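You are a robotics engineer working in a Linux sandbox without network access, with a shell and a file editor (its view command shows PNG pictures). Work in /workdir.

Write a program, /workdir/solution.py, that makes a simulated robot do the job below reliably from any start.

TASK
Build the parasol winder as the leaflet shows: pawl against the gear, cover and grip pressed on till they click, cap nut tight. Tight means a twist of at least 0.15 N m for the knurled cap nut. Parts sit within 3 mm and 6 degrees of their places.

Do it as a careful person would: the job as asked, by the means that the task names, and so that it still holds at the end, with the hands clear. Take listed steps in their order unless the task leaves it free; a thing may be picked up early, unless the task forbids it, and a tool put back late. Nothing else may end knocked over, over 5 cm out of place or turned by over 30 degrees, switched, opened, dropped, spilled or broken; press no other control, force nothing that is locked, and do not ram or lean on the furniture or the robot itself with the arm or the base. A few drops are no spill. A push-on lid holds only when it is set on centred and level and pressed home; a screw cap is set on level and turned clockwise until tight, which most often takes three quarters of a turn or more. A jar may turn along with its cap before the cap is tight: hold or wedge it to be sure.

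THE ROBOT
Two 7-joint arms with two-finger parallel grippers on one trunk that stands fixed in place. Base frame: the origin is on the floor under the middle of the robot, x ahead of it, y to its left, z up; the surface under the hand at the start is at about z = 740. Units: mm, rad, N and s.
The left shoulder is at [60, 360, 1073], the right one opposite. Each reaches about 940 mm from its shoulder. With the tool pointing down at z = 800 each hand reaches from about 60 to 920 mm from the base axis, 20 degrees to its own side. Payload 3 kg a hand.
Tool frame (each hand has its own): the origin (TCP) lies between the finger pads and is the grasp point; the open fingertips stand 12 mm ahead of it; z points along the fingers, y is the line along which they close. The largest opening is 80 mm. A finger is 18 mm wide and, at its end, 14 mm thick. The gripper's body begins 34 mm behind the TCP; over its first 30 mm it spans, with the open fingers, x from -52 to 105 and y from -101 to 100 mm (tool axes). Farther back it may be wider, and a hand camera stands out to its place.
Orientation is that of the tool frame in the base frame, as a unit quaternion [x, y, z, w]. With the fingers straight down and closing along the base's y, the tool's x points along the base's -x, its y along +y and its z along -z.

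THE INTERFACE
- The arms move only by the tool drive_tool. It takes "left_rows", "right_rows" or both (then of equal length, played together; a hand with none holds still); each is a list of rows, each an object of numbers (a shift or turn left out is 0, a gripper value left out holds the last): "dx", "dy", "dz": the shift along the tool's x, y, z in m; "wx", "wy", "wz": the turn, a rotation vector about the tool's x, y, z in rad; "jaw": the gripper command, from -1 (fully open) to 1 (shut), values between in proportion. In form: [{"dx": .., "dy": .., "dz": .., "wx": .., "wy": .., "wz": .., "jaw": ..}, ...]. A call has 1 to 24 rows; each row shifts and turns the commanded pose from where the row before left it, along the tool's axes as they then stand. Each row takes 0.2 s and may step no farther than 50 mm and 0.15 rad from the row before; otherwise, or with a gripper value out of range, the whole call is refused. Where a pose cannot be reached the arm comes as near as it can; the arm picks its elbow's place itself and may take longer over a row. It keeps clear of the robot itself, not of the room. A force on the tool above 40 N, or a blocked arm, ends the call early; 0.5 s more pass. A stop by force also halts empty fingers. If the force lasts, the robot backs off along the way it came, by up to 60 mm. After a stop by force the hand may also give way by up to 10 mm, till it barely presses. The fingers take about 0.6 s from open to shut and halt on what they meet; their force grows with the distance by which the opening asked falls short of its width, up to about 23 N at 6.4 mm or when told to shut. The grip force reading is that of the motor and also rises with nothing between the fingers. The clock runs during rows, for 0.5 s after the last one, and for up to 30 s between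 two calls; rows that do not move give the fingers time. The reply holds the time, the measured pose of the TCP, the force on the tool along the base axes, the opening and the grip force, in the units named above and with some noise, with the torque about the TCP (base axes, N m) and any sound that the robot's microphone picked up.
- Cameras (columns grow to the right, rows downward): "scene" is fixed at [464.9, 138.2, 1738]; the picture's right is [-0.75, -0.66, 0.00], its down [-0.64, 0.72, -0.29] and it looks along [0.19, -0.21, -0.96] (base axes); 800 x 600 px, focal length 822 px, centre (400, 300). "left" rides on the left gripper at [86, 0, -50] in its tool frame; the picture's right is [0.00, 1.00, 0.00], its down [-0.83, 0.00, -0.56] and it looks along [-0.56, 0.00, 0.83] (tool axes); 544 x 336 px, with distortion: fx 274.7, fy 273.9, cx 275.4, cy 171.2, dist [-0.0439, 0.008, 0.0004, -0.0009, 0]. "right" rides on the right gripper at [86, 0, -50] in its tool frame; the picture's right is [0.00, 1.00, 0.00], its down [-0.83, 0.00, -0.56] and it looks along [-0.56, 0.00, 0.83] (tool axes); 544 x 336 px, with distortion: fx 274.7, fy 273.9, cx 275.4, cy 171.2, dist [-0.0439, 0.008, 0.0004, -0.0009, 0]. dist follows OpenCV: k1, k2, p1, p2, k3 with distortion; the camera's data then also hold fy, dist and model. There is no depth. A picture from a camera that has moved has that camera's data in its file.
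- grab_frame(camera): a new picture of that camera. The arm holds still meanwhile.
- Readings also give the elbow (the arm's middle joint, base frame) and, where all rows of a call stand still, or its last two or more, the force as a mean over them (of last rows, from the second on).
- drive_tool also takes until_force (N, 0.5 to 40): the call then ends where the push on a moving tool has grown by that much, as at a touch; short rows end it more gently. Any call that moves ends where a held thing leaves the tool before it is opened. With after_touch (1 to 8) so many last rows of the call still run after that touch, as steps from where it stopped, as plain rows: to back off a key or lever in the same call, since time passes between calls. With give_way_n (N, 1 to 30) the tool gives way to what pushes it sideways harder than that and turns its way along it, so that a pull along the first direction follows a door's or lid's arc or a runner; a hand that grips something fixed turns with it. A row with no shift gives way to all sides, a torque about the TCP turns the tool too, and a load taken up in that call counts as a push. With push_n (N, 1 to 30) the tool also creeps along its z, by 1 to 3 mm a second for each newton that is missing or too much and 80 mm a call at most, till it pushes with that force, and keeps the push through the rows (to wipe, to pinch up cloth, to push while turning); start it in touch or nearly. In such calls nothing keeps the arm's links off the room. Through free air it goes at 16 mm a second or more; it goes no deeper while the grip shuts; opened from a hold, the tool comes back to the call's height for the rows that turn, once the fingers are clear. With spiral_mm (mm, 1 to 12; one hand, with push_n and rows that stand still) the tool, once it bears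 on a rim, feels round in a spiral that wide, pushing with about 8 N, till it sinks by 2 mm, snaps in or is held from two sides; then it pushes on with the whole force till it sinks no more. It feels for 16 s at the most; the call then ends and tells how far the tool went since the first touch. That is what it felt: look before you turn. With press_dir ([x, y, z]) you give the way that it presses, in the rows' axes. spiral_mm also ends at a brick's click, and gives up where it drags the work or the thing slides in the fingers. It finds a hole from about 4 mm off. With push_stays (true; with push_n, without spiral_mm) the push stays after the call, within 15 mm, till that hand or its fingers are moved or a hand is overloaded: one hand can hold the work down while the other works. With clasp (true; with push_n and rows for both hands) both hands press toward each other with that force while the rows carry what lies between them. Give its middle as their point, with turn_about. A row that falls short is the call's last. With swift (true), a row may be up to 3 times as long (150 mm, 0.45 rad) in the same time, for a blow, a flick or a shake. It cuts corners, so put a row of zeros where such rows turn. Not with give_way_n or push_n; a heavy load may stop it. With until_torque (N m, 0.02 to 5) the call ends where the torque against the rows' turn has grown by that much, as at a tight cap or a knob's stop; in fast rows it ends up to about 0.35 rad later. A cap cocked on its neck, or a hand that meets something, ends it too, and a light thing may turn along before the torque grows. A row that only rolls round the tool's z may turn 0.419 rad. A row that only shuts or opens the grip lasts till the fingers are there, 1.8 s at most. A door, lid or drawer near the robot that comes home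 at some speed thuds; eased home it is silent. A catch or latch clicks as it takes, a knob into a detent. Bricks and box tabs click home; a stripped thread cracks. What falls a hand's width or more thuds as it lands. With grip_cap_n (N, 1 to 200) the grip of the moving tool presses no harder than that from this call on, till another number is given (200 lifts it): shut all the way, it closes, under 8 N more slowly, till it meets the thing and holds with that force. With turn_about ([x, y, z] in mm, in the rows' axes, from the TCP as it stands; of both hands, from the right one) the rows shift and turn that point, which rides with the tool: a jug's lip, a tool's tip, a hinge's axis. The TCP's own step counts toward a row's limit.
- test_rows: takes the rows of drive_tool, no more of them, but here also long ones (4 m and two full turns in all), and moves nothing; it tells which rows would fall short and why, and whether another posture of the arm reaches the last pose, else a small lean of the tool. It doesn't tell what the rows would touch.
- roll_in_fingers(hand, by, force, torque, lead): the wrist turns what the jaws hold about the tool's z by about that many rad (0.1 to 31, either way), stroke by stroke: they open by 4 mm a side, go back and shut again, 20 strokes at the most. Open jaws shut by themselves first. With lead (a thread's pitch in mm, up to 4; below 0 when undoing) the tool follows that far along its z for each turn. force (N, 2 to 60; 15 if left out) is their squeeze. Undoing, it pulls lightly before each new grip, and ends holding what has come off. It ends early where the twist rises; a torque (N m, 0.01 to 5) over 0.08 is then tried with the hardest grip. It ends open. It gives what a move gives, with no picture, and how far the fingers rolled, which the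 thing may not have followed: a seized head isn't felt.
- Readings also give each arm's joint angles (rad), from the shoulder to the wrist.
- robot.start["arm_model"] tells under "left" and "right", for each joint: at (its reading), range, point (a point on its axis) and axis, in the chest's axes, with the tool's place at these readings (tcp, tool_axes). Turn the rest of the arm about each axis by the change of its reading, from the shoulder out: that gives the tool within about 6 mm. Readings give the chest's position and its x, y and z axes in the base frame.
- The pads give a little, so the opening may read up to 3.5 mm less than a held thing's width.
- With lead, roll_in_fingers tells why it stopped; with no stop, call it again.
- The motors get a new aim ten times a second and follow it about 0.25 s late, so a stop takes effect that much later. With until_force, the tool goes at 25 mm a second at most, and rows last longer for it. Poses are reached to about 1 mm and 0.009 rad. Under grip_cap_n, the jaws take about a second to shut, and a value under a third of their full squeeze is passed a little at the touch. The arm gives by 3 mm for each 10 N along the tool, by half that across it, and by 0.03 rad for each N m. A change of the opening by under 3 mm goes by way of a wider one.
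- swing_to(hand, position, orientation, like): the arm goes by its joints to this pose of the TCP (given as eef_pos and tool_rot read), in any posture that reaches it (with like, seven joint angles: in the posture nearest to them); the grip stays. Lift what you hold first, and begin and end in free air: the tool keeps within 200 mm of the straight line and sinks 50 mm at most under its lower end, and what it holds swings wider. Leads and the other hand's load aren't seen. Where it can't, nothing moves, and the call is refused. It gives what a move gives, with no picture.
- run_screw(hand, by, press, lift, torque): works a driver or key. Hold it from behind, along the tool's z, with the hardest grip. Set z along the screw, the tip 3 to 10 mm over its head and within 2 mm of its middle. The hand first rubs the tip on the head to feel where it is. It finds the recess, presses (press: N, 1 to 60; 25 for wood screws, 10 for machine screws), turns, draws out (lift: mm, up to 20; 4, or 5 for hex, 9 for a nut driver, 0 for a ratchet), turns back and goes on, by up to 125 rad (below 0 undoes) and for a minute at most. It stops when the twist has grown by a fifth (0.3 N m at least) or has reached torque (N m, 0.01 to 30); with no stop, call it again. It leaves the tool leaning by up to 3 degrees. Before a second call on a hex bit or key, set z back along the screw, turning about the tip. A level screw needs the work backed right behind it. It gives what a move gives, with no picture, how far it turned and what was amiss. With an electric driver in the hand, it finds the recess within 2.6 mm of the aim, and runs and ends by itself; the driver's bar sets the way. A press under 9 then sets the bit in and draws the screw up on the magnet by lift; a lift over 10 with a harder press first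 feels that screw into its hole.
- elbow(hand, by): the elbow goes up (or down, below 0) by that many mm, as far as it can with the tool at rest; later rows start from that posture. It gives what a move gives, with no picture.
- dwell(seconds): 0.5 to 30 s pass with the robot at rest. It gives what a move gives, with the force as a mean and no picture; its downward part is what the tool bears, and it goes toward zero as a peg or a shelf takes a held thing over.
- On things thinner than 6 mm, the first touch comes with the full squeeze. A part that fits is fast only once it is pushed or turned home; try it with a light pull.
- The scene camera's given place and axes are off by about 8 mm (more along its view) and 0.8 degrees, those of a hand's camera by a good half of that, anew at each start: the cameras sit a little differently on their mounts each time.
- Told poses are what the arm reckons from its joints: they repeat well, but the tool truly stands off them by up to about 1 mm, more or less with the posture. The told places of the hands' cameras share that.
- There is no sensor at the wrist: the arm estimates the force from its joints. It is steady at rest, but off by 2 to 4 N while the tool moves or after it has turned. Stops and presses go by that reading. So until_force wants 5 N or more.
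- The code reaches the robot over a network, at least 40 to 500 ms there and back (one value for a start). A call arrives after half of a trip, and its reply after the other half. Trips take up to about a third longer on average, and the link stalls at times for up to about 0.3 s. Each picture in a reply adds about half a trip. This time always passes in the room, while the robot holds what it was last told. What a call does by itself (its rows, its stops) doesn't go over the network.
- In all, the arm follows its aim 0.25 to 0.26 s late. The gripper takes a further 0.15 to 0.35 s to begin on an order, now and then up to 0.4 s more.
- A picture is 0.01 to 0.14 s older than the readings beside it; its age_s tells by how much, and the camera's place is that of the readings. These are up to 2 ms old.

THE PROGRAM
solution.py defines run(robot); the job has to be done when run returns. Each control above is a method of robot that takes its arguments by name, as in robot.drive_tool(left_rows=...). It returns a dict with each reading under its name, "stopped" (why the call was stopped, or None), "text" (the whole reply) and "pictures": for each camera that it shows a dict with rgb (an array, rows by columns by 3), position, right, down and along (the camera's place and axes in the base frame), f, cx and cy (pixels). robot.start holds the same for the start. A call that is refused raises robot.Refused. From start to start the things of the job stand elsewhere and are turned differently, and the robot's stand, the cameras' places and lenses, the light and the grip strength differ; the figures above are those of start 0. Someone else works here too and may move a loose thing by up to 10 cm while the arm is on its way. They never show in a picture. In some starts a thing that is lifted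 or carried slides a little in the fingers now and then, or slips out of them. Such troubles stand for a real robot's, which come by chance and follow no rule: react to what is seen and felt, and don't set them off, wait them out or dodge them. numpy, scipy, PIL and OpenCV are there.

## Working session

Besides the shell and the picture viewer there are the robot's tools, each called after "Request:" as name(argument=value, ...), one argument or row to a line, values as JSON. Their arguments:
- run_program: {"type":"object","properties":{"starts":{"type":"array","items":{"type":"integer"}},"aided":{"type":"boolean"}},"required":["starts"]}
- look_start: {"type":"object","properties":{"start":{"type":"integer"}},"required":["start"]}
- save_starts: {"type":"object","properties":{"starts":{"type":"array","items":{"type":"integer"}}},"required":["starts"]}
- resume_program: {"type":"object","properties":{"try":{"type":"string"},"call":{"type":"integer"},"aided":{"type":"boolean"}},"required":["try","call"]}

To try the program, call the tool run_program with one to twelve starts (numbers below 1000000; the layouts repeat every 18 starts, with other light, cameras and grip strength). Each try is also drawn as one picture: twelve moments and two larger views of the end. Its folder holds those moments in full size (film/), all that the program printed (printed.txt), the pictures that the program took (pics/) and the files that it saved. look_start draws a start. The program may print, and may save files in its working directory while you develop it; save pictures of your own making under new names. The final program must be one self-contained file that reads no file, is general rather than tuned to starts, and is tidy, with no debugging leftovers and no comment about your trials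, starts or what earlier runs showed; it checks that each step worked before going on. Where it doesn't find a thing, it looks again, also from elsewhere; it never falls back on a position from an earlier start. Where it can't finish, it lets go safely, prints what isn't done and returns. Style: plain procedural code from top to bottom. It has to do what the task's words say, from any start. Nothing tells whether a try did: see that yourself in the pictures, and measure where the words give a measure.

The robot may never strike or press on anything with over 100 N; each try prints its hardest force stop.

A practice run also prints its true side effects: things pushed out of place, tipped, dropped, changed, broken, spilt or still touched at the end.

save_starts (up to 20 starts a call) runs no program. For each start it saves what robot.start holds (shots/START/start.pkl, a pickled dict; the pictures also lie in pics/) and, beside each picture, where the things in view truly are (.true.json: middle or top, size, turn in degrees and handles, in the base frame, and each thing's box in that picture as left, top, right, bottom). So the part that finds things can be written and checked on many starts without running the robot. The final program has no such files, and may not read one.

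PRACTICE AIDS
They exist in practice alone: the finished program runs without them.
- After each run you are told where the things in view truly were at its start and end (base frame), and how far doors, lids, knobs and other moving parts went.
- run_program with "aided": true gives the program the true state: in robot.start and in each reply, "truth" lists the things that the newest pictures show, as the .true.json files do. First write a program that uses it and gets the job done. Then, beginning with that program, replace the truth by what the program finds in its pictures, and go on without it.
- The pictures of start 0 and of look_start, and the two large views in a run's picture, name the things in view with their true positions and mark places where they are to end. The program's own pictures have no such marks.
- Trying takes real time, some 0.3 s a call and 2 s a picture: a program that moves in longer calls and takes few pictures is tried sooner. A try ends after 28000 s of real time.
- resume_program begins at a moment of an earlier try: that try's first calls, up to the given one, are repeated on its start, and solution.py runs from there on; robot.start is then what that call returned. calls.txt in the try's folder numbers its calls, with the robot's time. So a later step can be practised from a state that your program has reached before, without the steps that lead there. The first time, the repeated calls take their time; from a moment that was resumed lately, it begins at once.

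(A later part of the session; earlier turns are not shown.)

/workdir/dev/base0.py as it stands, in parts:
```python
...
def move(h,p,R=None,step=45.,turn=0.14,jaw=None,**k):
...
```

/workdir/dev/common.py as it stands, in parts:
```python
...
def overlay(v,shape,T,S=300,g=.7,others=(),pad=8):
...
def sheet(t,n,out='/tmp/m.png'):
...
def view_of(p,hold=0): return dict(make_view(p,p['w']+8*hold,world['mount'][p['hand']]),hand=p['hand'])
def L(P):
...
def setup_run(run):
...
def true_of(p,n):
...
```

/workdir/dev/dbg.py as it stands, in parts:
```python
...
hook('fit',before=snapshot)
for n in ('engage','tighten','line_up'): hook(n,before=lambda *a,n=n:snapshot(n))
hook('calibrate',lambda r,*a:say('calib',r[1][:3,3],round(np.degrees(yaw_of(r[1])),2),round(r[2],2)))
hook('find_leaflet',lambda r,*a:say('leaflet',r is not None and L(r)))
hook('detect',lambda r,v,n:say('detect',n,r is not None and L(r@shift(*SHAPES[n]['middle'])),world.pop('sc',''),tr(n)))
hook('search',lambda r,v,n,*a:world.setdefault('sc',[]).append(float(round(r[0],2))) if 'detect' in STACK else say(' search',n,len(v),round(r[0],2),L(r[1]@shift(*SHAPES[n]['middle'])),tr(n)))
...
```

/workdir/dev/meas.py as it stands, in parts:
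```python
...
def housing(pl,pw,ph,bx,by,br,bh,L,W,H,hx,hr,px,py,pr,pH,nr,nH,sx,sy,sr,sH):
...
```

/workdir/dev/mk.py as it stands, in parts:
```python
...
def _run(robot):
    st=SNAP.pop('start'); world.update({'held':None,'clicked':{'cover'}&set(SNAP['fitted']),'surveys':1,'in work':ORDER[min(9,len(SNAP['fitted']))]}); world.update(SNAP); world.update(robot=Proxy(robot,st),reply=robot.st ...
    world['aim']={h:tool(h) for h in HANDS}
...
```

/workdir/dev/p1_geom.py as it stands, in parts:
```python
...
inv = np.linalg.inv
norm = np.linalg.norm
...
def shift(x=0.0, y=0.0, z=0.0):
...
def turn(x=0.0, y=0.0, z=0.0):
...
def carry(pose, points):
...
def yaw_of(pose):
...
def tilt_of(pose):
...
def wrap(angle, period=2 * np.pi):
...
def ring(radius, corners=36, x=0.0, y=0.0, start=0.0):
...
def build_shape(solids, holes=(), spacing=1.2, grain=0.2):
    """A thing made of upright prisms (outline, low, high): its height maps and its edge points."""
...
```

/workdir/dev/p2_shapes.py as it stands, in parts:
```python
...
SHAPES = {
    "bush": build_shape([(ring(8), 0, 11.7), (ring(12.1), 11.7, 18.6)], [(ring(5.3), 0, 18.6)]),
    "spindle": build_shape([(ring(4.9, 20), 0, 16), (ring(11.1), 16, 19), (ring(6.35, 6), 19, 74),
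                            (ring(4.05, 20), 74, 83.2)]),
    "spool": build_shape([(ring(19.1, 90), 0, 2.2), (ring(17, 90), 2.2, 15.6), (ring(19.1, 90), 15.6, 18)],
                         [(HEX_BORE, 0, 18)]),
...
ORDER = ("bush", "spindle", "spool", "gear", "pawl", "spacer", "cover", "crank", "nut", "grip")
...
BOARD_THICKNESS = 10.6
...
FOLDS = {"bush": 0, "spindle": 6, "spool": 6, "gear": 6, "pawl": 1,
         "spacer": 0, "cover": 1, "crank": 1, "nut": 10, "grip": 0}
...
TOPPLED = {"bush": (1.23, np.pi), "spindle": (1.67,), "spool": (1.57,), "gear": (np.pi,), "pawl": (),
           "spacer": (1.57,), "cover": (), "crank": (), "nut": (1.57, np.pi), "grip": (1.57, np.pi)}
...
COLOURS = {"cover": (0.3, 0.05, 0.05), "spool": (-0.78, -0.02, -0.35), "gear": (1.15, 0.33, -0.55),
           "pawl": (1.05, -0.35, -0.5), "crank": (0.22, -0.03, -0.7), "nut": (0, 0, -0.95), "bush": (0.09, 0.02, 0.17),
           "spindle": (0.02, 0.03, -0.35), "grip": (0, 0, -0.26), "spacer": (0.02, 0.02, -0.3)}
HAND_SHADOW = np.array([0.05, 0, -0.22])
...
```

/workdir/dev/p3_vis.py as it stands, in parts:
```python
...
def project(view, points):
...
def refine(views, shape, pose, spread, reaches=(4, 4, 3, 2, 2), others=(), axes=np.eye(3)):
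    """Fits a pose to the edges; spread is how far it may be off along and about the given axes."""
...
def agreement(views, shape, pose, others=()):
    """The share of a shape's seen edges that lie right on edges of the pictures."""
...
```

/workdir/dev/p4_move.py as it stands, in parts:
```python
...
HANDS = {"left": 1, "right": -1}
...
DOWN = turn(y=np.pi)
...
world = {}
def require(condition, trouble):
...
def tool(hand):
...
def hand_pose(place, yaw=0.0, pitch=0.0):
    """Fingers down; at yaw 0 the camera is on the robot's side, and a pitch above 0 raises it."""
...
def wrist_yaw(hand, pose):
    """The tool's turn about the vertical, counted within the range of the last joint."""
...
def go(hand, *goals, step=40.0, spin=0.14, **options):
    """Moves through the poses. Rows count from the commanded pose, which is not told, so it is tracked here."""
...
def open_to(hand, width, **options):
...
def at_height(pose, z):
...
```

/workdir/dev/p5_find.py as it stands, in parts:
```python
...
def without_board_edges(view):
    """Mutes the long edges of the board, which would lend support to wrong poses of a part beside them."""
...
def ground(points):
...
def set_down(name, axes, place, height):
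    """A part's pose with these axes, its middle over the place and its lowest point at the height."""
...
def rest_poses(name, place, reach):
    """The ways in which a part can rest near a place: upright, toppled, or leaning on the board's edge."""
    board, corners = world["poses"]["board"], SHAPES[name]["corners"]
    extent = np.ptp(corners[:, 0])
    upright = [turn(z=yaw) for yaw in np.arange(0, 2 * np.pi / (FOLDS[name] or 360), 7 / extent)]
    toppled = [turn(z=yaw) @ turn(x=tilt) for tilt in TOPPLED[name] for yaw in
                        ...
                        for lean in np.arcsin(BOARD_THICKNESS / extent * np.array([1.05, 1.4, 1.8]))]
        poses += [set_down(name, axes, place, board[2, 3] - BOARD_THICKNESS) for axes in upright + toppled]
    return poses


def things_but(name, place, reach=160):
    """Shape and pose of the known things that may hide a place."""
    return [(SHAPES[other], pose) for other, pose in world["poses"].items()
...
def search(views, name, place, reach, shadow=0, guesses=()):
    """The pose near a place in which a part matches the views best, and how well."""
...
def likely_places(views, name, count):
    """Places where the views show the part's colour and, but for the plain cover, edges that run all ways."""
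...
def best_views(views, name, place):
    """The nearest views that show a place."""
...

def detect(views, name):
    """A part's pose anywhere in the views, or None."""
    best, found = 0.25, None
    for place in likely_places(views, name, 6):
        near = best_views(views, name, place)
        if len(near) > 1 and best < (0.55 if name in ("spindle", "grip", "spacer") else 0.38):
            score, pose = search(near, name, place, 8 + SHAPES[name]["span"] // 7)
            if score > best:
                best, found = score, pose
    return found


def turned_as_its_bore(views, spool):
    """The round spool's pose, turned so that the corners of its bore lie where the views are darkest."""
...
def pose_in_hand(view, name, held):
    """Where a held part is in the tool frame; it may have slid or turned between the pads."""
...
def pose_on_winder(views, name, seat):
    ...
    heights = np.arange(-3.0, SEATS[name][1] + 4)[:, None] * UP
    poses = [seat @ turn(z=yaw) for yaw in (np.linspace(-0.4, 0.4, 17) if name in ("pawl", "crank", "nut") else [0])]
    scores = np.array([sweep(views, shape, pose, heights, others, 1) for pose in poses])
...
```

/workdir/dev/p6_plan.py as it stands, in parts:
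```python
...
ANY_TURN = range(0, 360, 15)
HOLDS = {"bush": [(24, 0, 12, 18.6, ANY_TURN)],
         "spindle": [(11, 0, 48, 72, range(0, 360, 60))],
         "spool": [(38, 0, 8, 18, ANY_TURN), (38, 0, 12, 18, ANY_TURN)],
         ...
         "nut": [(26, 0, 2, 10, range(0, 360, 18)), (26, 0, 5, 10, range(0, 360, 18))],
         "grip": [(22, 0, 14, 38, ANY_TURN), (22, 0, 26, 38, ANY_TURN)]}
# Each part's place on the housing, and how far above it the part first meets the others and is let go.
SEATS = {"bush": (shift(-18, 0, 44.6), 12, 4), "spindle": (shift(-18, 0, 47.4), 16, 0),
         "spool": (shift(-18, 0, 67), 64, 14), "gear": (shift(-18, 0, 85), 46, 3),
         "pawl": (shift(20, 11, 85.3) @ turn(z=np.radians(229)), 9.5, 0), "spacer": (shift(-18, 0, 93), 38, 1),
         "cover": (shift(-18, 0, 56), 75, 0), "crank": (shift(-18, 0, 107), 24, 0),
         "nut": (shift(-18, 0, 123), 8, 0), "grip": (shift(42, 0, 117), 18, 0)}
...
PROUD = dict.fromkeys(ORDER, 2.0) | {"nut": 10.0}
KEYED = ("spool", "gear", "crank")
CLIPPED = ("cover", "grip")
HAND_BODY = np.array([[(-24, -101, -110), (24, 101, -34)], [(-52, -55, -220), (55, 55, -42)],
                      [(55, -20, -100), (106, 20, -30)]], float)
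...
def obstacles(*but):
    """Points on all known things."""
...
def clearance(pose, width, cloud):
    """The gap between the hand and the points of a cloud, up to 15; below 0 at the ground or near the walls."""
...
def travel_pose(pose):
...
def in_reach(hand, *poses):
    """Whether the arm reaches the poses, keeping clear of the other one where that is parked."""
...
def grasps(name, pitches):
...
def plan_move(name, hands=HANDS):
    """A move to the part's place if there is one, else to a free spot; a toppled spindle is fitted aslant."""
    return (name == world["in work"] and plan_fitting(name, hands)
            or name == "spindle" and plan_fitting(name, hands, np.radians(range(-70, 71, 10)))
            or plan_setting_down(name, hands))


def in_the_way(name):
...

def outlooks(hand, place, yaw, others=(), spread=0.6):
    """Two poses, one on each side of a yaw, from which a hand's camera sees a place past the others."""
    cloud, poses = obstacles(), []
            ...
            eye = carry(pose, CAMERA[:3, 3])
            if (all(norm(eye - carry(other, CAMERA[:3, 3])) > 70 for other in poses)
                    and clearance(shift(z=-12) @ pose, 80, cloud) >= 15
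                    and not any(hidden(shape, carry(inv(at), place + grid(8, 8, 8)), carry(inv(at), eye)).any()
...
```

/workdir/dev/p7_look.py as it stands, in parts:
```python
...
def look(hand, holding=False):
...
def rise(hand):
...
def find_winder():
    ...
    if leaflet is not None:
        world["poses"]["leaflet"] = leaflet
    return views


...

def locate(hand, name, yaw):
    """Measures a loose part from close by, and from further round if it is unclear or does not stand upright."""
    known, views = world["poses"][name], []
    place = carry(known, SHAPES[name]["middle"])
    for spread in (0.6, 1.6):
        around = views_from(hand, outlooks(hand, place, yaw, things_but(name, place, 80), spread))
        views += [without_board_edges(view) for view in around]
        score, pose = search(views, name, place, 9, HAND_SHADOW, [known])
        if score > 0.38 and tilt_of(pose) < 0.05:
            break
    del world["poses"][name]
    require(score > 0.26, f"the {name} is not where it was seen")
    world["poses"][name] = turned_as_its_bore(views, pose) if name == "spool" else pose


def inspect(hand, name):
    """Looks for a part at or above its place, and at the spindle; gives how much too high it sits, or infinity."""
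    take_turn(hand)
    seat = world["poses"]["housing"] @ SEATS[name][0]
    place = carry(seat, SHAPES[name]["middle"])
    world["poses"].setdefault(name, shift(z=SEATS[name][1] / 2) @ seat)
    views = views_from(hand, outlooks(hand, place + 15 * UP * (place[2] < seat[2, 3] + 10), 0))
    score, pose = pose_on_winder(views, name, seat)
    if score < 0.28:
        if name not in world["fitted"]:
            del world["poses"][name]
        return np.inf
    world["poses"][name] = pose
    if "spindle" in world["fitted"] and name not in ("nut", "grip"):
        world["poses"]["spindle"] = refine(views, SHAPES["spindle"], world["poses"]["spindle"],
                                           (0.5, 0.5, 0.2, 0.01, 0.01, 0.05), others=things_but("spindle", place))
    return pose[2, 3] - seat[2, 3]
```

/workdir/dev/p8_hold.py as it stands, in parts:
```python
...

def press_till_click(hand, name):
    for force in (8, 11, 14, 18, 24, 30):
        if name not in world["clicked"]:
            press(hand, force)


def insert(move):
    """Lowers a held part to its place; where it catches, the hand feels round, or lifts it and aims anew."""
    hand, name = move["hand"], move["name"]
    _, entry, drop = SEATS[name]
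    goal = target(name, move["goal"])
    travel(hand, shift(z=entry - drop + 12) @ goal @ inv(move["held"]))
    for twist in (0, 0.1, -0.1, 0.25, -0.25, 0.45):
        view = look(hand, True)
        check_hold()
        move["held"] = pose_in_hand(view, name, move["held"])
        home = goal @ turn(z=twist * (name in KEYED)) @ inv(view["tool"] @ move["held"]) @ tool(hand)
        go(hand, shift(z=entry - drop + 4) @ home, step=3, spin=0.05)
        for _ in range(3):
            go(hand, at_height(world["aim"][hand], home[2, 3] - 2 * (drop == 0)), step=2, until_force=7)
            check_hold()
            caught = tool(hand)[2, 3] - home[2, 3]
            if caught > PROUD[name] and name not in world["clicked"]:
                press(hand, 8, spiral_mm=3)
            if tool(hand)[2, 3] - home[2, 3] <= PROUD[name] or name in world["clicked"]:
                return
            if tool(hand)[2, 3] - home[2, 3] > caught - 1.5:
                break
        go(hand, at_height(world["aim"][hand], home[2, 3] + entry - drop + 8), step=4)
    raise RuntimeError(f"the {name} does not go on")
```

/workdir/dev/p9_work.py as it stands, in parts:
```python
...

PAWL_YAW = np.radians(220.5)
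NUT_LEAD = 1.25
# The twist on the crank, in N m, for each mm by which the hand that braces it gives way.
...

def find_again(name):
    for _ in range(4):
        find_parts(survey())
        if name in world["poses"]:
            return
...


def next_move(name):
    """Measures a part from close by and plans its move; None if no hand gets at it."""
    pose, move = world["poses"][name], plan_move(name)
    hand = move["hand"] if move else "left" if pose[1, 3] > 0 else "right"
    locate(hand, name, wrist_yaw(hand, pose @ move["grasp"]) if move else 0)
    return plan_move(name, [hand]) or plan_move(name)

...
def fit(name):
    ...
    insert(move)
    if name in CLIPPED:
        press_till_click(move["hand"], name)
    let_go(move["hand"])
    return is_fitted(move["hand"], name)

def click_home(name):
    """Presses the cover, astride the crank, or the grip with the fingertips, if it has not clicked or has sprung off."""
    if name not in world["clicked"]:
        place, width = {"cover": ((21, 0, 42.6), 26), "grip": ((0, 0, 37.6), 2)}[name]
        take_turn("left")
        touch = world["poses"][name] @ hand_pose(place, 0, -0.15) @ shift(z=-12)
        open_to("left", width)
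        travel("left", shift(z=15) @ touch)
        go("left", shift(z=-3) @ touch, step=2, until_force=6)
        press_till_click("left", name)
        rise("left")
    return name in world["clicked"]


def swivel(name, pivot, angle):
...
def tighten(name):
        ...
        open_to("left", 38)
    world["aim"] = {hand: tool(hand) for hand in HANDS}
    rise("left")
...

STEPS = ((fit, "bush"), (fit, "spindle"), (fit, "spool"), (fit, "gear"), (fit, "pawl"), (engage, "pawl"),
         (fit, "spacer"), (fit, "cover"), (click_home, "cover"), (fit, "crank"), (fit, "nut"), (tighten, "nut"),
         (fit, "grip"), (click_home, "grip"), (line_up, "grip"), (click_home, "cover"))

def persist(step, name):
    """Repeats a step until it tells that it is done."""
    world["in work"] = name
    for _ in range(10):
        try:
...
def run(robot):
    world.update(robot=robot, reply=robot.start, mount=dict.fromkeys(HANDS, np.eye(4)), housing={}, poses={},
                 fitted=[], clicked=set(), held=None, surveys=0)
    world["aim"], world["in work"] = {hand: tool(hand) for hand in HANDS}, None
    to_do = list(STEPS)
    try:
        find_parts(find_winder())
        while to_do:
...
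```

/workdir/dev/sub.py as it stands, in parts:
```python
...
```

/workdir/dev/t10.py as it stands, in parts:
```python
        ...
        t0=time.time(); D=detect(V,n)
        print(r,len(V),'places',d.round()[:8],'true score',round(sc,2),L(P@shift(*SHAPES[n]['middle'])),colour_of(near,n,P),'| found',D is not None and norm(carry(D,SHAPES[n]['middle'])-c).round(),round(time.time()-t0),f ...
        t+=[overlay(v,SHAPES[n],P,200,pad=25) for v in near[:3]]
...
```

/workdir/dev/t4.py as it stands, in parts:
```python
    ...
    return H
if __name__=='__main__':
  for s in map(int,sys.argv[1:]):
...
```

```bash
cd /workdir; export OMP_NUM_THREADS=1 OPENBLAS_NUM_THREADS=1; cat > dev/t8.py <<'EOF'
exec(open('dev/common.py').read())
def model(x):
    r0,z0,z1,r1,z2,r2,z3,r3,z4=x
    return build_shape([(ring(r0,20),z0,z1),(ring(r1),z1,z2),(ring(r2,6),z2,z3),(ring(r3,20),z3,z4)])
x=np.array([4.9,0,16,11.1,19,6.35,74,4.05,83.2])
G=[]
for r in ('017_start20','017_start23','017_start29','017_start31'):
    S=setup_run(r); grp={}
    for p in S:
        t=true_of(p,'spindle')
        if p['tag']=='locate' and t and norm(project(view_of(p),np.array([t['centre']],float))[0]-(275,171))<15: grp.setdefault(tuple(t['centre']),[]).append(p)
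    for c,g in grp.items():
        g=g[:4]; world['poses']=dict(g[0]['poses']); V=[without_board_edges(view_of(p)) for p in g]
        sc,P=search(V,'spindle',np.array(c,float),9,HAND_SHADOW); print(r,len(V),round(sc,2),L(P),np.degrees(tilt_of(P)).round(),true_of(g[0],'spindle').get('tilt')); G.append([V,P,things_but('spindle',np.array(c,float),60)])
def cost(x,upd=False):
    sh=model(x); t=[]
    for g in G:
        P=refine(g[0],sh,g[1],(1,1,1,.03,.03,.03),(3,2,2),g[2]); t.append(agreement(g[0],sh,P,g[2]))
        if upd: g[1]=P
    return np.mean(t)
for it in range(3):
    b=cost(x,True)
    for i in range(9):
        d=np.eye(9)[i]*.3; a,c=cost(x-d),cost(x+d)
        if max(a,c)>b: x=x+d*(1 if c>a else -1); b=max(a,c)
    print(x,b,flush=True)
sh=model(x); sheet([overlay(v,sh,P,400) for V,P,o in G for v in V[:4]][:12],4)
for V,P,o in G: print(round(agreement(V,sh,P,o),2),P[2,3].round(1))
EOF
time python3 dev/t8.py
```

```text
017_start20 4 0.42 [-60.7 131.1   1. ] yaw 130.7 lean [-0.1  0. ] 0.0 0
017_start20 4 0.35 [-63.8 133.   13.2] yaw -108.1 lean [-70.6  18.4] 96.0 96
017_start23 2 0.43 [ 224.8 -105.1   -9.8] yaw 131.2 lean [ 0.1 -0.1] 0.0 0
017_start29 2 0.46 [198.8 -54.1   0.7] yaw 105.3 lean [ 0. -0.] 0.0 0
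017_start31 2 0.46 [-98.8 108.1   0.5] yaw 69.2 lean [-0.  -0.1] 0.0 0
[ 4.9   0.   15.7  11.1  19.    6.35 74.3   3.75 83.2 ] 0.46428419886625977
[ 5.2   0.   15.7  11.1  19.    6.35 74.3   3.75 83.2 ] 0.4646555156169116
[ 4.9  -0.3  15.7  11.1  19.    6.35 74.3   3.75 83.2 ] 0.4653193942600842
0.45 751.5
0.43 763.7
0.47 742.5
0.48 753.2
0.49 753.1
real	0m27.263s
user	0m25.620s
sys	0m1.216s
```

View /tmp/m.png

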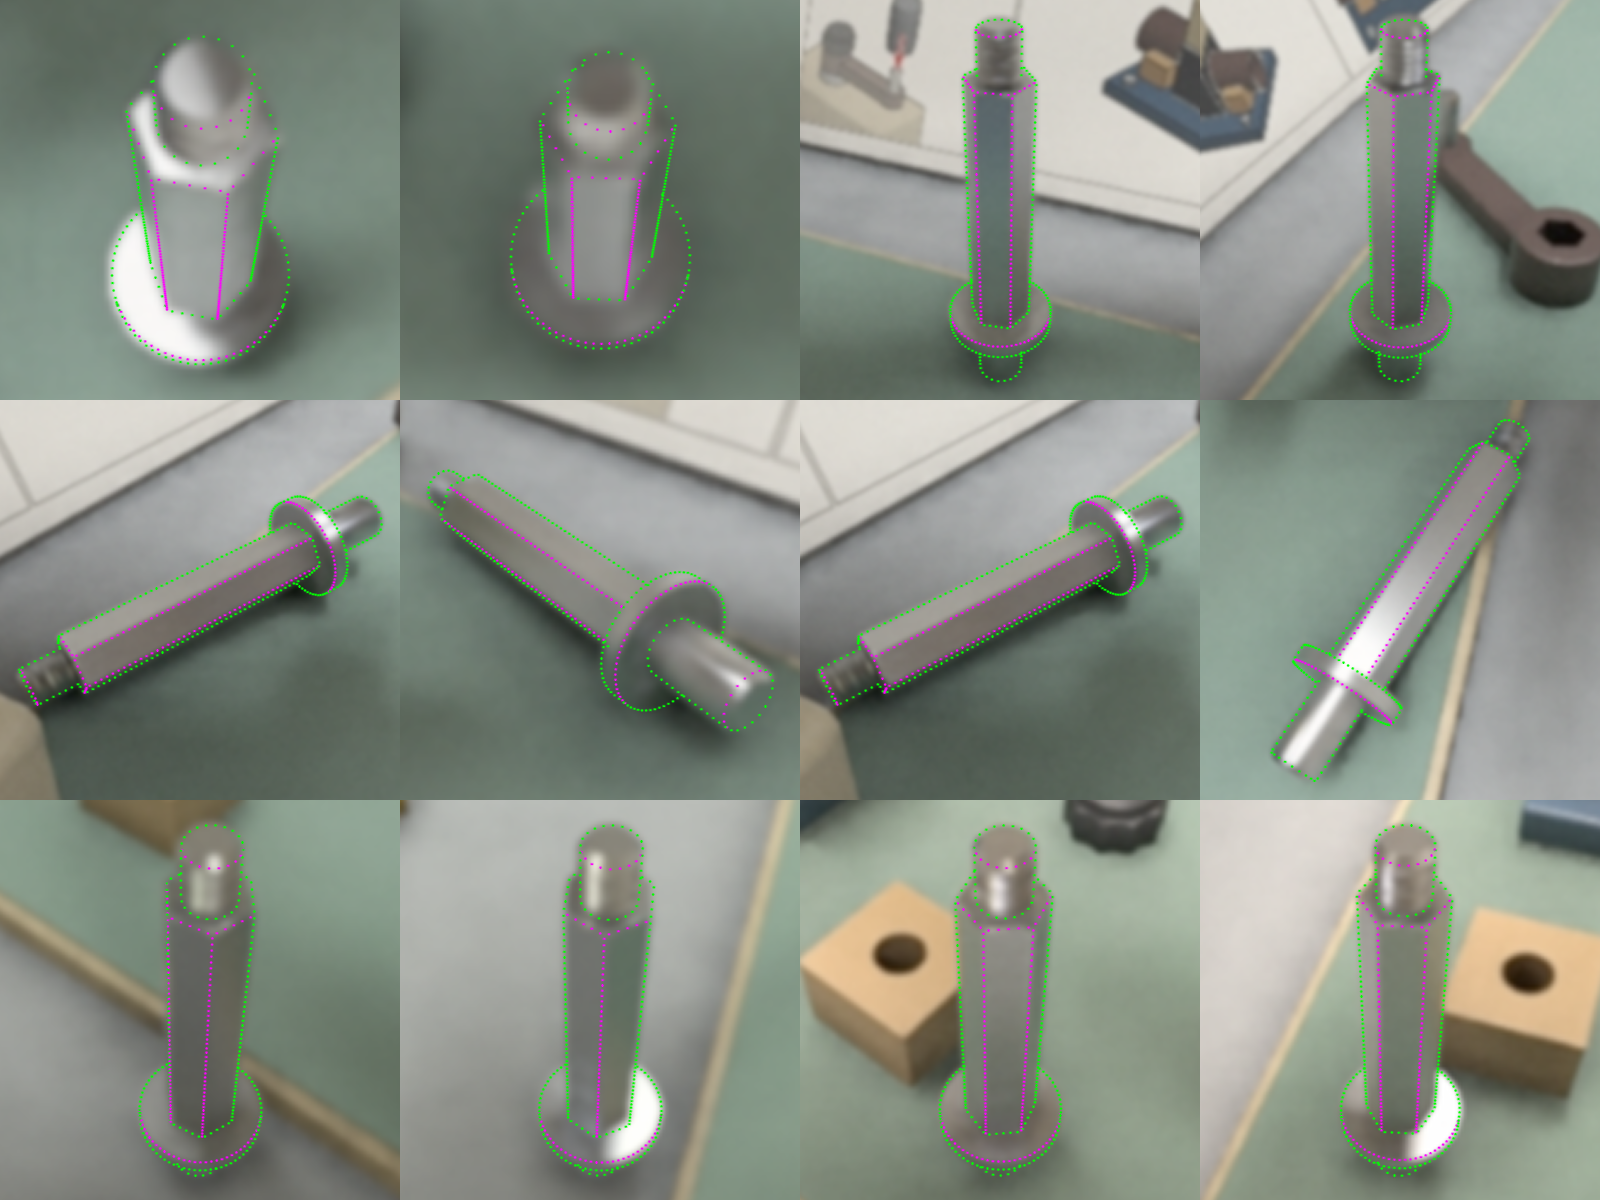

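```bash
cd /workdir; export OMP_NUM_THREADS=1 OPENBLAS_NUM_THREADS=1; cat > /tmp/ed.py <<'EOF'
exec(open('/workdir/dev/sub.py').read())
sub('p2_shapes.py','''(ring(4.05, 20), 74, 83.2)''','''(ring(3.8, 20), 74, 83.2)''','"grip": (0, 0, -0.26)','"grip": (-0.01, 0, -0.12)')
sub('p5_find.py','''        poses += [set_down(name, axes, place, board[2, 3] - BOARD_THICKNESS) for axes in upright + toppled]
    return poses
''','''        poses += [set_down(name, axes, place, board[2, 3] - BOARD_THICKNESS) for axes in upright + toppled]
    if name in ("spindle", "grip") and reach > 10:
        poses += [pose @ shift(z=end * SHAPES[name]["middle"][2]) for pose in poses if abs(pose[2, 2]) < 0.2
                  for end in (-0.9, 0.9)]
    return poses
''','''"""The ways in which a part can rest near a place: upright, toppled, or leaning on the board's edge."""''','''"""The ways in which a part can rest near a place: upright, toppled, or leaning on the board's edge.

    In a wide search, a long part may also lie with only one of its ends near the place.
    """''')
sub('p5_find.py','''pose @ shift(z=end * SHAPES[name]["middle"][2]) for pose in poses if abs(pose[2, 2]) < 0.2
                  for end in (-0.9, 0.9)]''','''shift(*(end * SHAPES[name]["middle"][2] * pose[:2, 2])) @ pose
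                  for pose in poses if abs(pose[2, 2]) < 0.2 for end in (-0.9, 0.9)]''',
'''    poses = [seat @ turn(z=yaw) for yaw in (np.linspace(-0.4, 0.4, 17) if name in ("pawl", "crank", "nut") else [0])]''',
'''    poses = [seat @ turn(z=yaw) for yaw in (np.linspace(-0.5, 0.5, 21) if FOLDS[name] and name != "spool" else [0])]''')
redef('p5_find.py','detect','''
def detect(views, name):
    """The scores and poses of a part's best matches anywhere in the views, the best first."""
    matches = []
    for place in likely_places(views, name, 6):
        near = best_views(views, name, place)
        if len(near) > 1:
            matches.append(search(near, name, place, 8 + SHAPES[name]["span"] // 7))
            if matches[-1][0] > (0.5 if name in ("spindle", "grip", "spacer") else 0.38):
                break
    return sorted(matches, key=lambda match: -match[0])
''')
redef('p7_look.py','find_parts','''
def find_parts(views, names):
    for name in COLOURS:
        if name in names:
            matches = detect(views, name)
            if matches and matches[0][0] > 0.25:
                world["poses"][name] = matches[0][1]
''')
redef('p7_look.py','locate','''
def locate(hand, name, yaw):
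    """Measures a loose part from close by, and from further round unless it clearly stands; False if it is gone."""
    known, views, used = world["poses"][name], [], []
    place = carry(known, SHAPES[name]["middle"])
    for spread in (0.6, 1.6):
        around = outlooks(hand, place, yaw, things_but(name, place, 80), spread, used)
        used += around
        views += [without_board_edges(view) for view in views_from(hand, around)]
        score, pose = search(views, name, place, 9, HAND_SHADOW, [known])
        if score > 0.38 and tilt_of(pose) < 0.05:
            break
    if score < 0.26:
        del world["poses"][name]
        return False
    world["poses"][name] = turned_as_its_bore(views, pose) if name == "spool" else pose
    return True


def nearer_hand(pose):
    return "left" if pose[1, 3] > 0 else "right"


def find_again(name):
    """Surveys the table anew, and looks closely at whatever may be the part."""
    for _ in range(4):
        views = [without_board_edges(view) for view in survey()]
        for score, pose in detect(views, name)[:4]:
            if score > 0.15:
                world["poses"][name] = pose
                if locate(nearer_hand(pose), name, 0):
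                    return
        others = set(ORDER) - {name, *world["fitted"]}
        for other in others:
            world["poses"].pop(other, None)
        find_parts(views, others)
    raise LookupError(f"the {name} was not found")
''')
sub('p7_look.py','''        world["poses"]["leaflet"] = leaflet
    return views
''','''        world["poses"]["leaflet"] = leaflet
    return [without_board_edges(view) for view in views]
''')
sub('p6_plan.py','def outlooks(hand, place, yaw, others=(), spread=0.6):','def outlooks(hand, place, yaw, others=(), spread=0.6, used=()):','"""Two poses, one on','"""Two new poses, one on','for other in poses)\n','for other in (*poses, *used))\n',
'name == world["in work"] and','name == ORDER[len(world["fitted"])] and',
'''[(11, 0, 48, 72, range(0, 360, 60))],''','''[(11, 0, 48, 72, range(0, 360, 60)), (12, 0, 54, 61, ANY_TURN), (12, 0, 36, 43, ANY_TURN),
                     (10, 0, 2, 8, ANY_TURN)],''','range(-70, 71, 10)','range(-90, 91, 10)')
sub('p4_move.py','world["in work"]','world["pressed"]')
s=open('/workdir/dev/p8_hold.py').read()
s=s[:s.index('def press_till_click')]+'''def press_till_click(hand, name):
    for force in (6, 9, 12, 16):
        if name not in world["clicked"]:
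            press(hand, force)
    return name in world["clicked"]


def take_aim(move, trial):
    """The tool's pose that puts the held part at its place; later trials vary what the camera measures worst."""
    hand, name = move["hand"], move["name"]
    view = look(hand, True)
    check_hold()
    move["held"] = pose_in_hand(view, name, move["held"])
    if name == "grip":
        world["poses"]["crank"] = refine(
            [view], SHAPES["crank"], world["poses"]["crank"], (0.5, 1, 0.05, 0.001, 0.001, 0.03), (9, 7, 5, 4, 3, 2),
            [(SHAPES[name], view["tool"] @ move["held"])], world["poses"]["housing"][:3, :3])
    goal = target(name, move["goal"]) @ turn(z=0.12 * trial * (name in KEYED))
    return goal @ inv(view["tool"] @ move["held"]) @ tool(hand) @ shift(x=1.2 * trial * (name == "grip"))


def lower(hand, name, height):
    """Lowers the tool to a height, feeling round where the part catches; tells whether the part went home."""
    for _ in range(3):
        go(hand, at_height(world["aim"][hand], height - 2 * (SEATS[name][2] == 0)), step=2, until_force=7)
        check_hold()
        caught = tool(hand)[2, 3] - height
        if caught > PROUD[name] and name not in world["clicked"]:
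            press(hand, 8, spiral_mm=3)
        if tool(hand)[2, 3] - height <= PROUD[name] or name in world["clicked"]:
            return name != "cover" or press_till_click(hand, name)
        if tool(hand)[2, 3] - height > caught - 1.5:
            break
    return False


def lower_gently(hand, name, height):
    """As lower, but with no feeling round: that would turn the crank away and lever the cover off."""
    for _ in range(3):
        go(hand, at_height(world["aim"][hand], height - 3), step=1, until_force=5)
        check_hold()
        if name in world["clicked"] or tool(hand)[2, 3] < height + 4:
            return press_till_click(hand, name)
        if tool(hand)[2, 3] > height + 10:
            break
    return False


def insert(move):
    """Brings a held part to its place; where it does not go on, the hand lifts it and aims anew."""
    hand, name = move["hand"], move["name"]
    _, entry, drop = SEATS[name]
    world["pressed"] = name
    travel(hand, shift(z=entry - drop + 14) @ target(name, move["goal"]) @ inv(move["held"]))
    for trial in (0, 1, -1, 2, -2, 3, -3):
        home = take_aim(move, trial)
        go(hand, shift(z=entry - drop + 4) @ home, step=3, spin=0.05)
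        if (lower_gently if name == "grip" else lower)(hand, name, home[2, 3]):
            return
        go(hand, at_height(world["aim"][hand], home[2, 3] + entry - drop + 14), step=3)
        require(name != "grip" or "cover" in world["clicked"], "the cover has sprung off")
    raise RuntimeError(f"the {name} does not go on")
'''
open('/workdir/dev/p8_hold.py','w').write(s)
s=open('/workdir/dev/p9_work.py').read()
s=s[:s.index('def find_again')]+s[s.index('def next_move'):]
open('/workdir/dev/p9_work.py','w').write(s)
sub('p9_work.py','''"left" if pose[1, 3] > 0 else "right"
    locate(hand, name, wrist_yaw(hand, pose @ move["grasp"]) if move else 0)
''','''nearer_hand(pose)
    yaw = wrist_yaw(hand, pose @ move["grasp"]) if move else 0
    require(locate(hand, name, yaw), f"the {name} is not where it was seen")
''','''    if name in CLIPPED:
        press_till_click(move["hand"], name)
''','','''        find_again(name)
''','''        find_again(name)
    if name == "grip":
        require(click_home("cover") and inspect("right", "crank") < PROUD["crank"], "the crank is not ready for the grip")
''','''    world["in work"] = name
''','','''    world["aim"], world["in work"] = {hand: tool(hand) for hand in HANDS}, None''','''    world["aim"] = {hand: tool(hand) for hand in HANDS}''','held=None,','pressed=None, held=None,',
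'find_parts(find_winder())','find_parts(find_winder(), ORDER)',
'''(fit, "spindle"), (fit, "spool"), (fit, "gear"), (fit, "pawl"), (engage, "pawl"),
         (fit, "spacer"), (fit, "cover"), (click_home, "cover"), (fit, "crank"), (fit, "nut"), (tighten, "nut"),
         (fit, "grip"), (click_home, "grip"), (line_up, "grip"), (click_home, "cover"))''','''(fit, "spindle"), (turn_into_place, "spindle"), (fit, "spool"), (fit, "gear"),
         (fit, "pawl"), (turn_into_place, "pawl"), (fit, "spacer"), (fit, "cover"), (fit, "crank"), (fit, "nut"),
         (tighten, "nut"), (fit, "grip"), (line_up, "grip"), (click_home, "cover"))''')
redef('p9_work.py','click_home','''
def click_home(name):
    """If the cover has sprung off, presses it down again with the fingertips astride the crank."""
    if name not in world["clicked"]:
        world["pressed"] = name
        take_turn("left")
        touch = world["poses"][name] @ hand_pose((21, 0, 42.6), 0, -0.15) @ shift(z=-12)
        open_to("left", 26)
        travel("left", shift(z=25) @ touch)
        go("left", shift(z=-3) @ touch, step=2, until_force=6)
        press_till_click("left", name)
        rise("left")
    return name in world["clicked"]
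''')
redef('p9_work.py','engage','''
def turn_into_place(name):
    """Turns the pawl against the gear, or the spindle so that the crank will point along the housing."""
    yaw, leeway = np.radians({"pawl": (220.5, 1.5), "spindle": (0, 3)}[name])
    error = wrap(yaw_of(inv(world["poses"]["housing"]) @ world["poses"][name]) - yaw, 2 * np.pi / FOLDS[name])
    if abs(error) < leeway:
        return True
    swivel(name, world["poses"][name][:3, 3], -error)
    return False
''')
sub('p9_work.py','PAWL_YAW = np.radians(220.5)\n','')
sub('p6_plan.py','CLIPPED = ("cover", "grip")\n','')
sub('dbg.py',"'engage'","'turn_into_place'","r is not None and L(r@shift(*SHAPES[n]['middle'])),world.pop","r and L(r[0][1]@shift(*SHAPES[n]['middle'])),world.pop")
sub('mk.py',"'in work':ORDER[min(9,len(SNAP['fitted']))]","'pressed':None")
sub('t10.py',"D is not None and norm(carry(D,SHAPES[n]['middle'])-c).round()","[(float(round(s,2)),int(norm(carry(D,SHAPES[n]['middle'])-c))) for s,D in D]","'places',d.round()[:8],","")
EOF
python3 /tmp/ed.py; cat > dev/t12.py <<'EOF'
exec(open('dev/t4.py').read().split("if __name__")[0])
rng=np.random.default_rng(int(sys.argv[2])); n=sys.argv[1]; from collections import Counter; C=Counter()
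for s in range(18):
  for k in range(int(sys.argv[3])):
    H=setup(s); world['fitted']=list(ORDER[:ORDER.index(n)])
    for m in world['fitted']: world['poses'][m]=H@SEATS[m][0]
    c0=carry(world['poses'][n],SHAPES[n]['middle']); tree=spatial.KDTree(obstacles(n,'board'))
    while True:
        c=c0+np.r_[rng.normal(0,35,2),0]; tilts=TOPPLED[n][:1] if len(sys.argv)<5 else [float(sys.argv[4])]
        P_=set_down(n,turn(z=rng.uniform(0,7))@turn(x=tilts[0])@turn(z=rng.uniform(0,7)),c,ground(c)); pts=carry(P_,SHAPES[n]['edges'][:,:3])
        loc=carry(inv(H),pts)
        if tree.query(pts)[0].min()>3 and (pts[:,2]-ground(pts)).min()>-1.6 and np.ptp(ground(pts))==0 and not (abs(loc[:,:2])<(100,55)).all(1).any() and loc[:,1].max()<215: break
    world['poses'][n]=P_; t0=time.time(); chain=[]
    for _ in range(5):
        mv=plan_move(n); who=n
        if not mv:
            who=in_the_way(n); mv=who and plan_move(who)
        if not mv: chain.append('NONE'); break
        if mv['fitting']: chain.append('fit' if n!='spindle' else 'fit%.1f'%tilt_of(mv['grasp']@DOWN)); break
        g=mv['goal']; mid=carry(g,SHAPES[who]['middle']); chain.append(('lay' if tilt_of(g)>1 else 'stand') if who==n else 'aside')
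        world['poses'][who]=g if tilt_of(g)>1 else set_down(who,turn(z=yaw_of(g)),mid,ground(mid))
    C[' '.join(chain)]+=1
    if not chain[-1].startswith('fit'): print(s,chain,L(P_@shift(*SHAPES[n]['middle'])),round(time.time()-t0),flush=True)
print(n,C)
EOF
(python3 dev/t10.py > /tmp/a.txt; python3 dev/t12.py grip 0 3 >> /tmp/a.txt) & timeout 560 python3 dev/t12.py spindle 0 3; cat /tmp/a.txt
```

```text
6 ['aside', 'NONE'] [-8.3 91.1  9.4] yaw -63.1 lean [60.5 28.8] 4
6 ['aside', 'NONE'] [-31.  130.8   9.1] yaw -110.6 lean [-67.8  21.4] 3
15 ['NONE'] [-29.9 145.4   9.4] yaw 91.3 lean [-84.3   0.4] 1
spindle Counter({'fit1.4': 24, 'lay fit0.9': 11, 'fit1.2': 7, 'fit1.6': 4, 'lay fit1.4': 2, 'aside NONE': 2, 'aside lay fit0.9': 1, 'fit0.9': 1, 'aside lay fit1.4': 1, 'NONE': 1})
017_start20 16 true score 0.29 [-104.3  147.2    5.8] yaw -107.2 lean [-71.   17.6] [ 0.07  0.03 -0.28] | found [(0.3, 3), (0.17, 125), (0.13, 394), (0.11, 449), (0.09, 274), (0.08, 97)] 45
017_start20 16 true score 0.26 [-103.5  144.     9.4] yaw -106.2 lean [-73.2  15.8] [ 0.06  0.03 -0.24] | found [(0.27, 2), (0.13, 266)] 13
```

```bash
cd /workdir; sleep 200; cat /tmp/a.txt | sed 's/yaw.*| found/|/'; cat dev/why.py
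```

```text
017_start20 16 true score 0.29 [-104.3  147.2    5.8] | [(0.3, 3), (0.17, 125), (0.13, 394), (0.11, 449), (0.09, 274), (0.08, 97)] 45
017_start20 16 true score 0.26 [-103.5  144.     9.4] | [(0.27, 2), (0.13, 266)] 13
017_start20 16 true score 0.3 [-105.9  147.1    7.6] | [(0.29, 2), (0.26, 3), (0.16, 134), (0.11, 301), (0.1, 261)] 32
017_start29 16 true score 0.34 [  61.7 -110.4   -0. ] | [(0.34, 2), (0.23, 463), (0.16, 344)] 3
017_start29 16 true score 0.34 [  62.8 -108.4   -0.4] | [(0.34, 4), (0.3, 6), (0.24, 452), (0.19, 433), (0.14, 421), (0.1, 373)] 4
017_start29 16 true score 0.4 [  62.2 -109.8    0.2] | [(0.4, 1), (0.13, 234), (0.13, 340)] 4
017_start29 16 true score 0.3 [  63.  -109.5   -0.8] | [(0.29, 1), (0.28, 1), (0.27, 6), (0.18, 347), (0.18, 480)] 7
017_start23 16 true score 0.33 [  70.7 -158.3   -2.3] | [(0.33, 4), (0.27, 1), (0.23, 1), (0.18, 283), (0.18, 372), (0.04, 229)] 8
017_start23 16 true score 0.28 [  66.5 -157.5    0. ] | [(0.28, 2), (0.14, 256)] 2
017_start23 16 true score 0.32 [  70.6 -157.6   -0. ] | [(0.33, 3), (0.32, 3), (0.14, 482), (0.11, 517), (0.1, 477), (0.1, 451)] 4
017_start23 16 true score 0.37 [  67.4 -157.6    0.4] | [(0.37, 2), (0.36, 2), (0.31, 2), (0.12, 369), (0.07, 241), (0.04, 270)] 7
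1 ['NONE'] [209.7 186.   -0.4] yaw 130.0 lean [50. 40.] 0
4 ['NONE'] [236.  178.8  -0.4] yaw 110.5 lean [-69.5 -20.5] 0
6 ['NONE'] [258.1 179.6  -0.4] yaw 67.5 lean [ 67.4 -22.6] 0
14 ['NONE'] [325.7 104.6  -0.4] yaw -100.5 lean [-79.5  10.5] 0
16 ['NONE'] [242.4 194.6  -0.4] yaw 56.2 lean [ 56.2 -33.8] 0
17 ['NONE'] [126.7 102.   10.2] yaw -120.3 lean [ 59.6 -30.4] 0
grip Counter({'stand fit': 39, 'lay stand fit': 9, 'NONE': 6})
def why(pose,width,but):
    boxes = np.vstack([finger_boxes(width), HAND_BODY]); o=[]
    for k in world['poses']:
        if k==but: continue
        c=carry(world['poses'][k],SHAPES[k]['edges'][:,:3]) if k!='leaflet' else carry(world["poses"]["leaflet"], grid(216, 152, 8) + (0, 148, 8))
        p=carry(inv(pose),c)[:,None]; d=norm(np.maximum(np.maximum(boxes[:, 0] - p, p - boxes[:, 1]), 0), axis=2).min(0)
        if d.min()<4: o.append(f'{k}:{np.flatnonzero(d<4)}{d.min():.1f}')
    corners = carry(pose, box_corners(boxes)); g=(corners[..., 2] - ground(corners)).min(1)
    if g.min()<.3: o.append(f'ground:{g.argmin()} {g.min():.1f}')
    return ' '.join(o)
```

```bash
cd /workdir; export OMP_NUM_THREADS=1 OPENBLAS_NUM_THREADS=1; cat > /tmp/ed.py <<'EOF'
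exec(open('/workdir/dev/sub.py').read())
sub('t12.py',"    if not chain[-1].startswith('fit'): print(","""    if not chain[-1].startswith('fit'):
        cl=obstacles(n); G=[(g,w) for g,w,c in grasps(n,np.radians(range(-170,181,10))) if (P_@g)[2,2]<-.4]; ok=[g for g,w in G if clearance(P_@g,w+6,cl)>1.5]
        print('  clear',len(ok),'reach',sum(in_reach(h,P_@g) for g in ok for h in HANDS),sum(in_reach(h,P_@g,travel_pose(P_@g)) for g in ok for h in HANDS),'base',c.round(),'leaf',L(world['poses']['leaflet'])[:32],Counter(' '.join(x.split(':')[0] for x in why(P_@g,w+6,n).split() if ':' in x) for g,w in G).most_common(6))
        print(""","rng=np","exec(open('dev/why.py').read())\nrng=np")
sub('p6_plan.py','(22, 0, 26, 38, ANY_TURN)]}','(22, 0, 26, 38, ANY_TURN), (22, 0, 15, 22, ANY_TURN),\n                  (22, 0, 2, 9, ANY_TURN)]}')
EOF
python3 /tmp/ed.py; (python3 dev/t12.py grip 0 3 > /tmp/a.txt) & timeout 560 python3 dev/t12.py spindle 0 3; wait; cat /tmp/a.txt
```

```text
  clear 0 reach 0 0 base [701.  28. 794.] leaf [117.2 198.1 -10.3] yaw 3.0 lean [('housing pole bush ground', 223), ('board leaflet ground', 116), ('housing pole ground', 54), ('housing pole board leaflet ground', 46), ('housing pole board ground', 38), ('housing pole bush', 34)]
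6 ['aside', 'NONE'] [-8.3 91.1  9.4] yaw -63.1 lean [60.5 28.8] 9
  clear 0 reach 0 0 base [741.  51. 794.] leaf [117.2 198.1 -10.3] yaw 3.0 lean [('board leaflet ground', 202), ('housing pole bush ground', 138), ('housing pole ground', 63), ('leaflet ground', 46), ('housing pole board leaflet ground', 39), ('housing board leaflet ground', 21)]
6 ['aside', 'NONE'] [-31.  130.8   9.1] yaw -110.6 lean [-67.8  21.4] 7
  clear 0 reach 0 0 base [755.  -0. 793.] leaf [-67.5 202.1 -10.3] yaw -2.0 lea [('board leaflet ground', 261), ('housing pole bush ground', 98), ('board leaflet', 60), ('housing pole ground', 59), ('housing pole board leaflet ground', 41), ('housing pole board ground', 27)]
15 ['NONE'] [-29.9 145.4   9.4] yaw 91.3 lean [-84.3   0.4] 8
spindle Counter({'fit1.4': 24, 'lay fit0.9': 11, 'fit1.2': 7, 'fit1.6': 4, 'lay fit1.4': 2, 'aside NONE': 2, 'aside lay fit0.9': 1, 'fit0.9': 1, 'aside lay fit1.4': 1, 'NONE': 1})
  clear 0 reach 0 0 base [ 796. -240.  770.] leaf [ -8.5 216.1 -10.3] yaw -2.0 lea [('board leaflet ground', 477), ('leaflet ground', 194), ('board ground', 87), ('leaflet', 11), ('pole board leaflet ground', 8), ('board leaflet cover ground', 7)]
1 ['NONE'] [209.7 186.   -0.4] yaw 130.0 lean [50. 40.] 7
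  clear 0 reach 0 0 base [ 789. -166.  770.] leaf [ -0. 200. -10.] yaw 0.0 lean [  [('board leaflet ground', 501), ('board ground', 180), ('leaflet ground', 97), ('housing pole board leaflet ground', 8), ('pole board ground', 5), ('housing pole board leaflet cover ground', 4)]
4 ['NONE'] [236.  178.8  -0.4] yaw 110.5 lean [-69.5 -20.5] 5
  clear 0 reach 0 0 base [ 790. -238.  769.] leaf [117.2 198.1 -10.3] yaw 3.0 lean [('board leaflet ground', 569), ('leaflet ground', 133), ('board ground', 104), ('board leaflet', 2)]
6 ['NONE'] [258.1 179.6  -0.4] yaw 67.5 lean [ 67.4 -22.6] 8
  clear 1 reach 0 0 base [ 712. -207.  769.] leaf [ 87.5 210.1 -10.3] yaw -2.0 lea [('board leaflet ground', 198), ('board ground', 69), ('housing pole blocks ground', 49), ('housing pole cover crank ground', 48), ('housing pole cover ground', 44), ('pole ground', 41)]
17 ['NONE'] [126.7 102.   10.2] yaw -120.3 lean [ 59.6 -30.4] 7
grip Counter({'stand fit': 41, 'lay stand fit': 9, 'NONE': 4})
```

```bash
cd /workdir; cat > dev/sum <<'EOF'
#!/bin/bash
for d in runs/$1*; do r=$(basename $d); echo "## $r"; dev/show $r | grep -a "Trying\|Stopped\|Not parked\|could not\|Traceback\|Error\|twists\|^END\|elbows\|pop\|thud\|crack\|out of reach\|blocked\|above 40" | sed -E 's/<(bush|spool|gear|spacer) [^>]*t[012]> //g; s/(twists [0-9]+) .*(( [-0-9.]+){7})$/\1 ..\2/' | uniq -c | sed -E 's/^ *1 //' | cut -c1-${2:-230}; done
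EOF
chmod +x dev/sum; dev/mk.py; python3 -m pyflakes solution.py 2>&1 | head
```

```text
python3.13: No module named pyflakes
```

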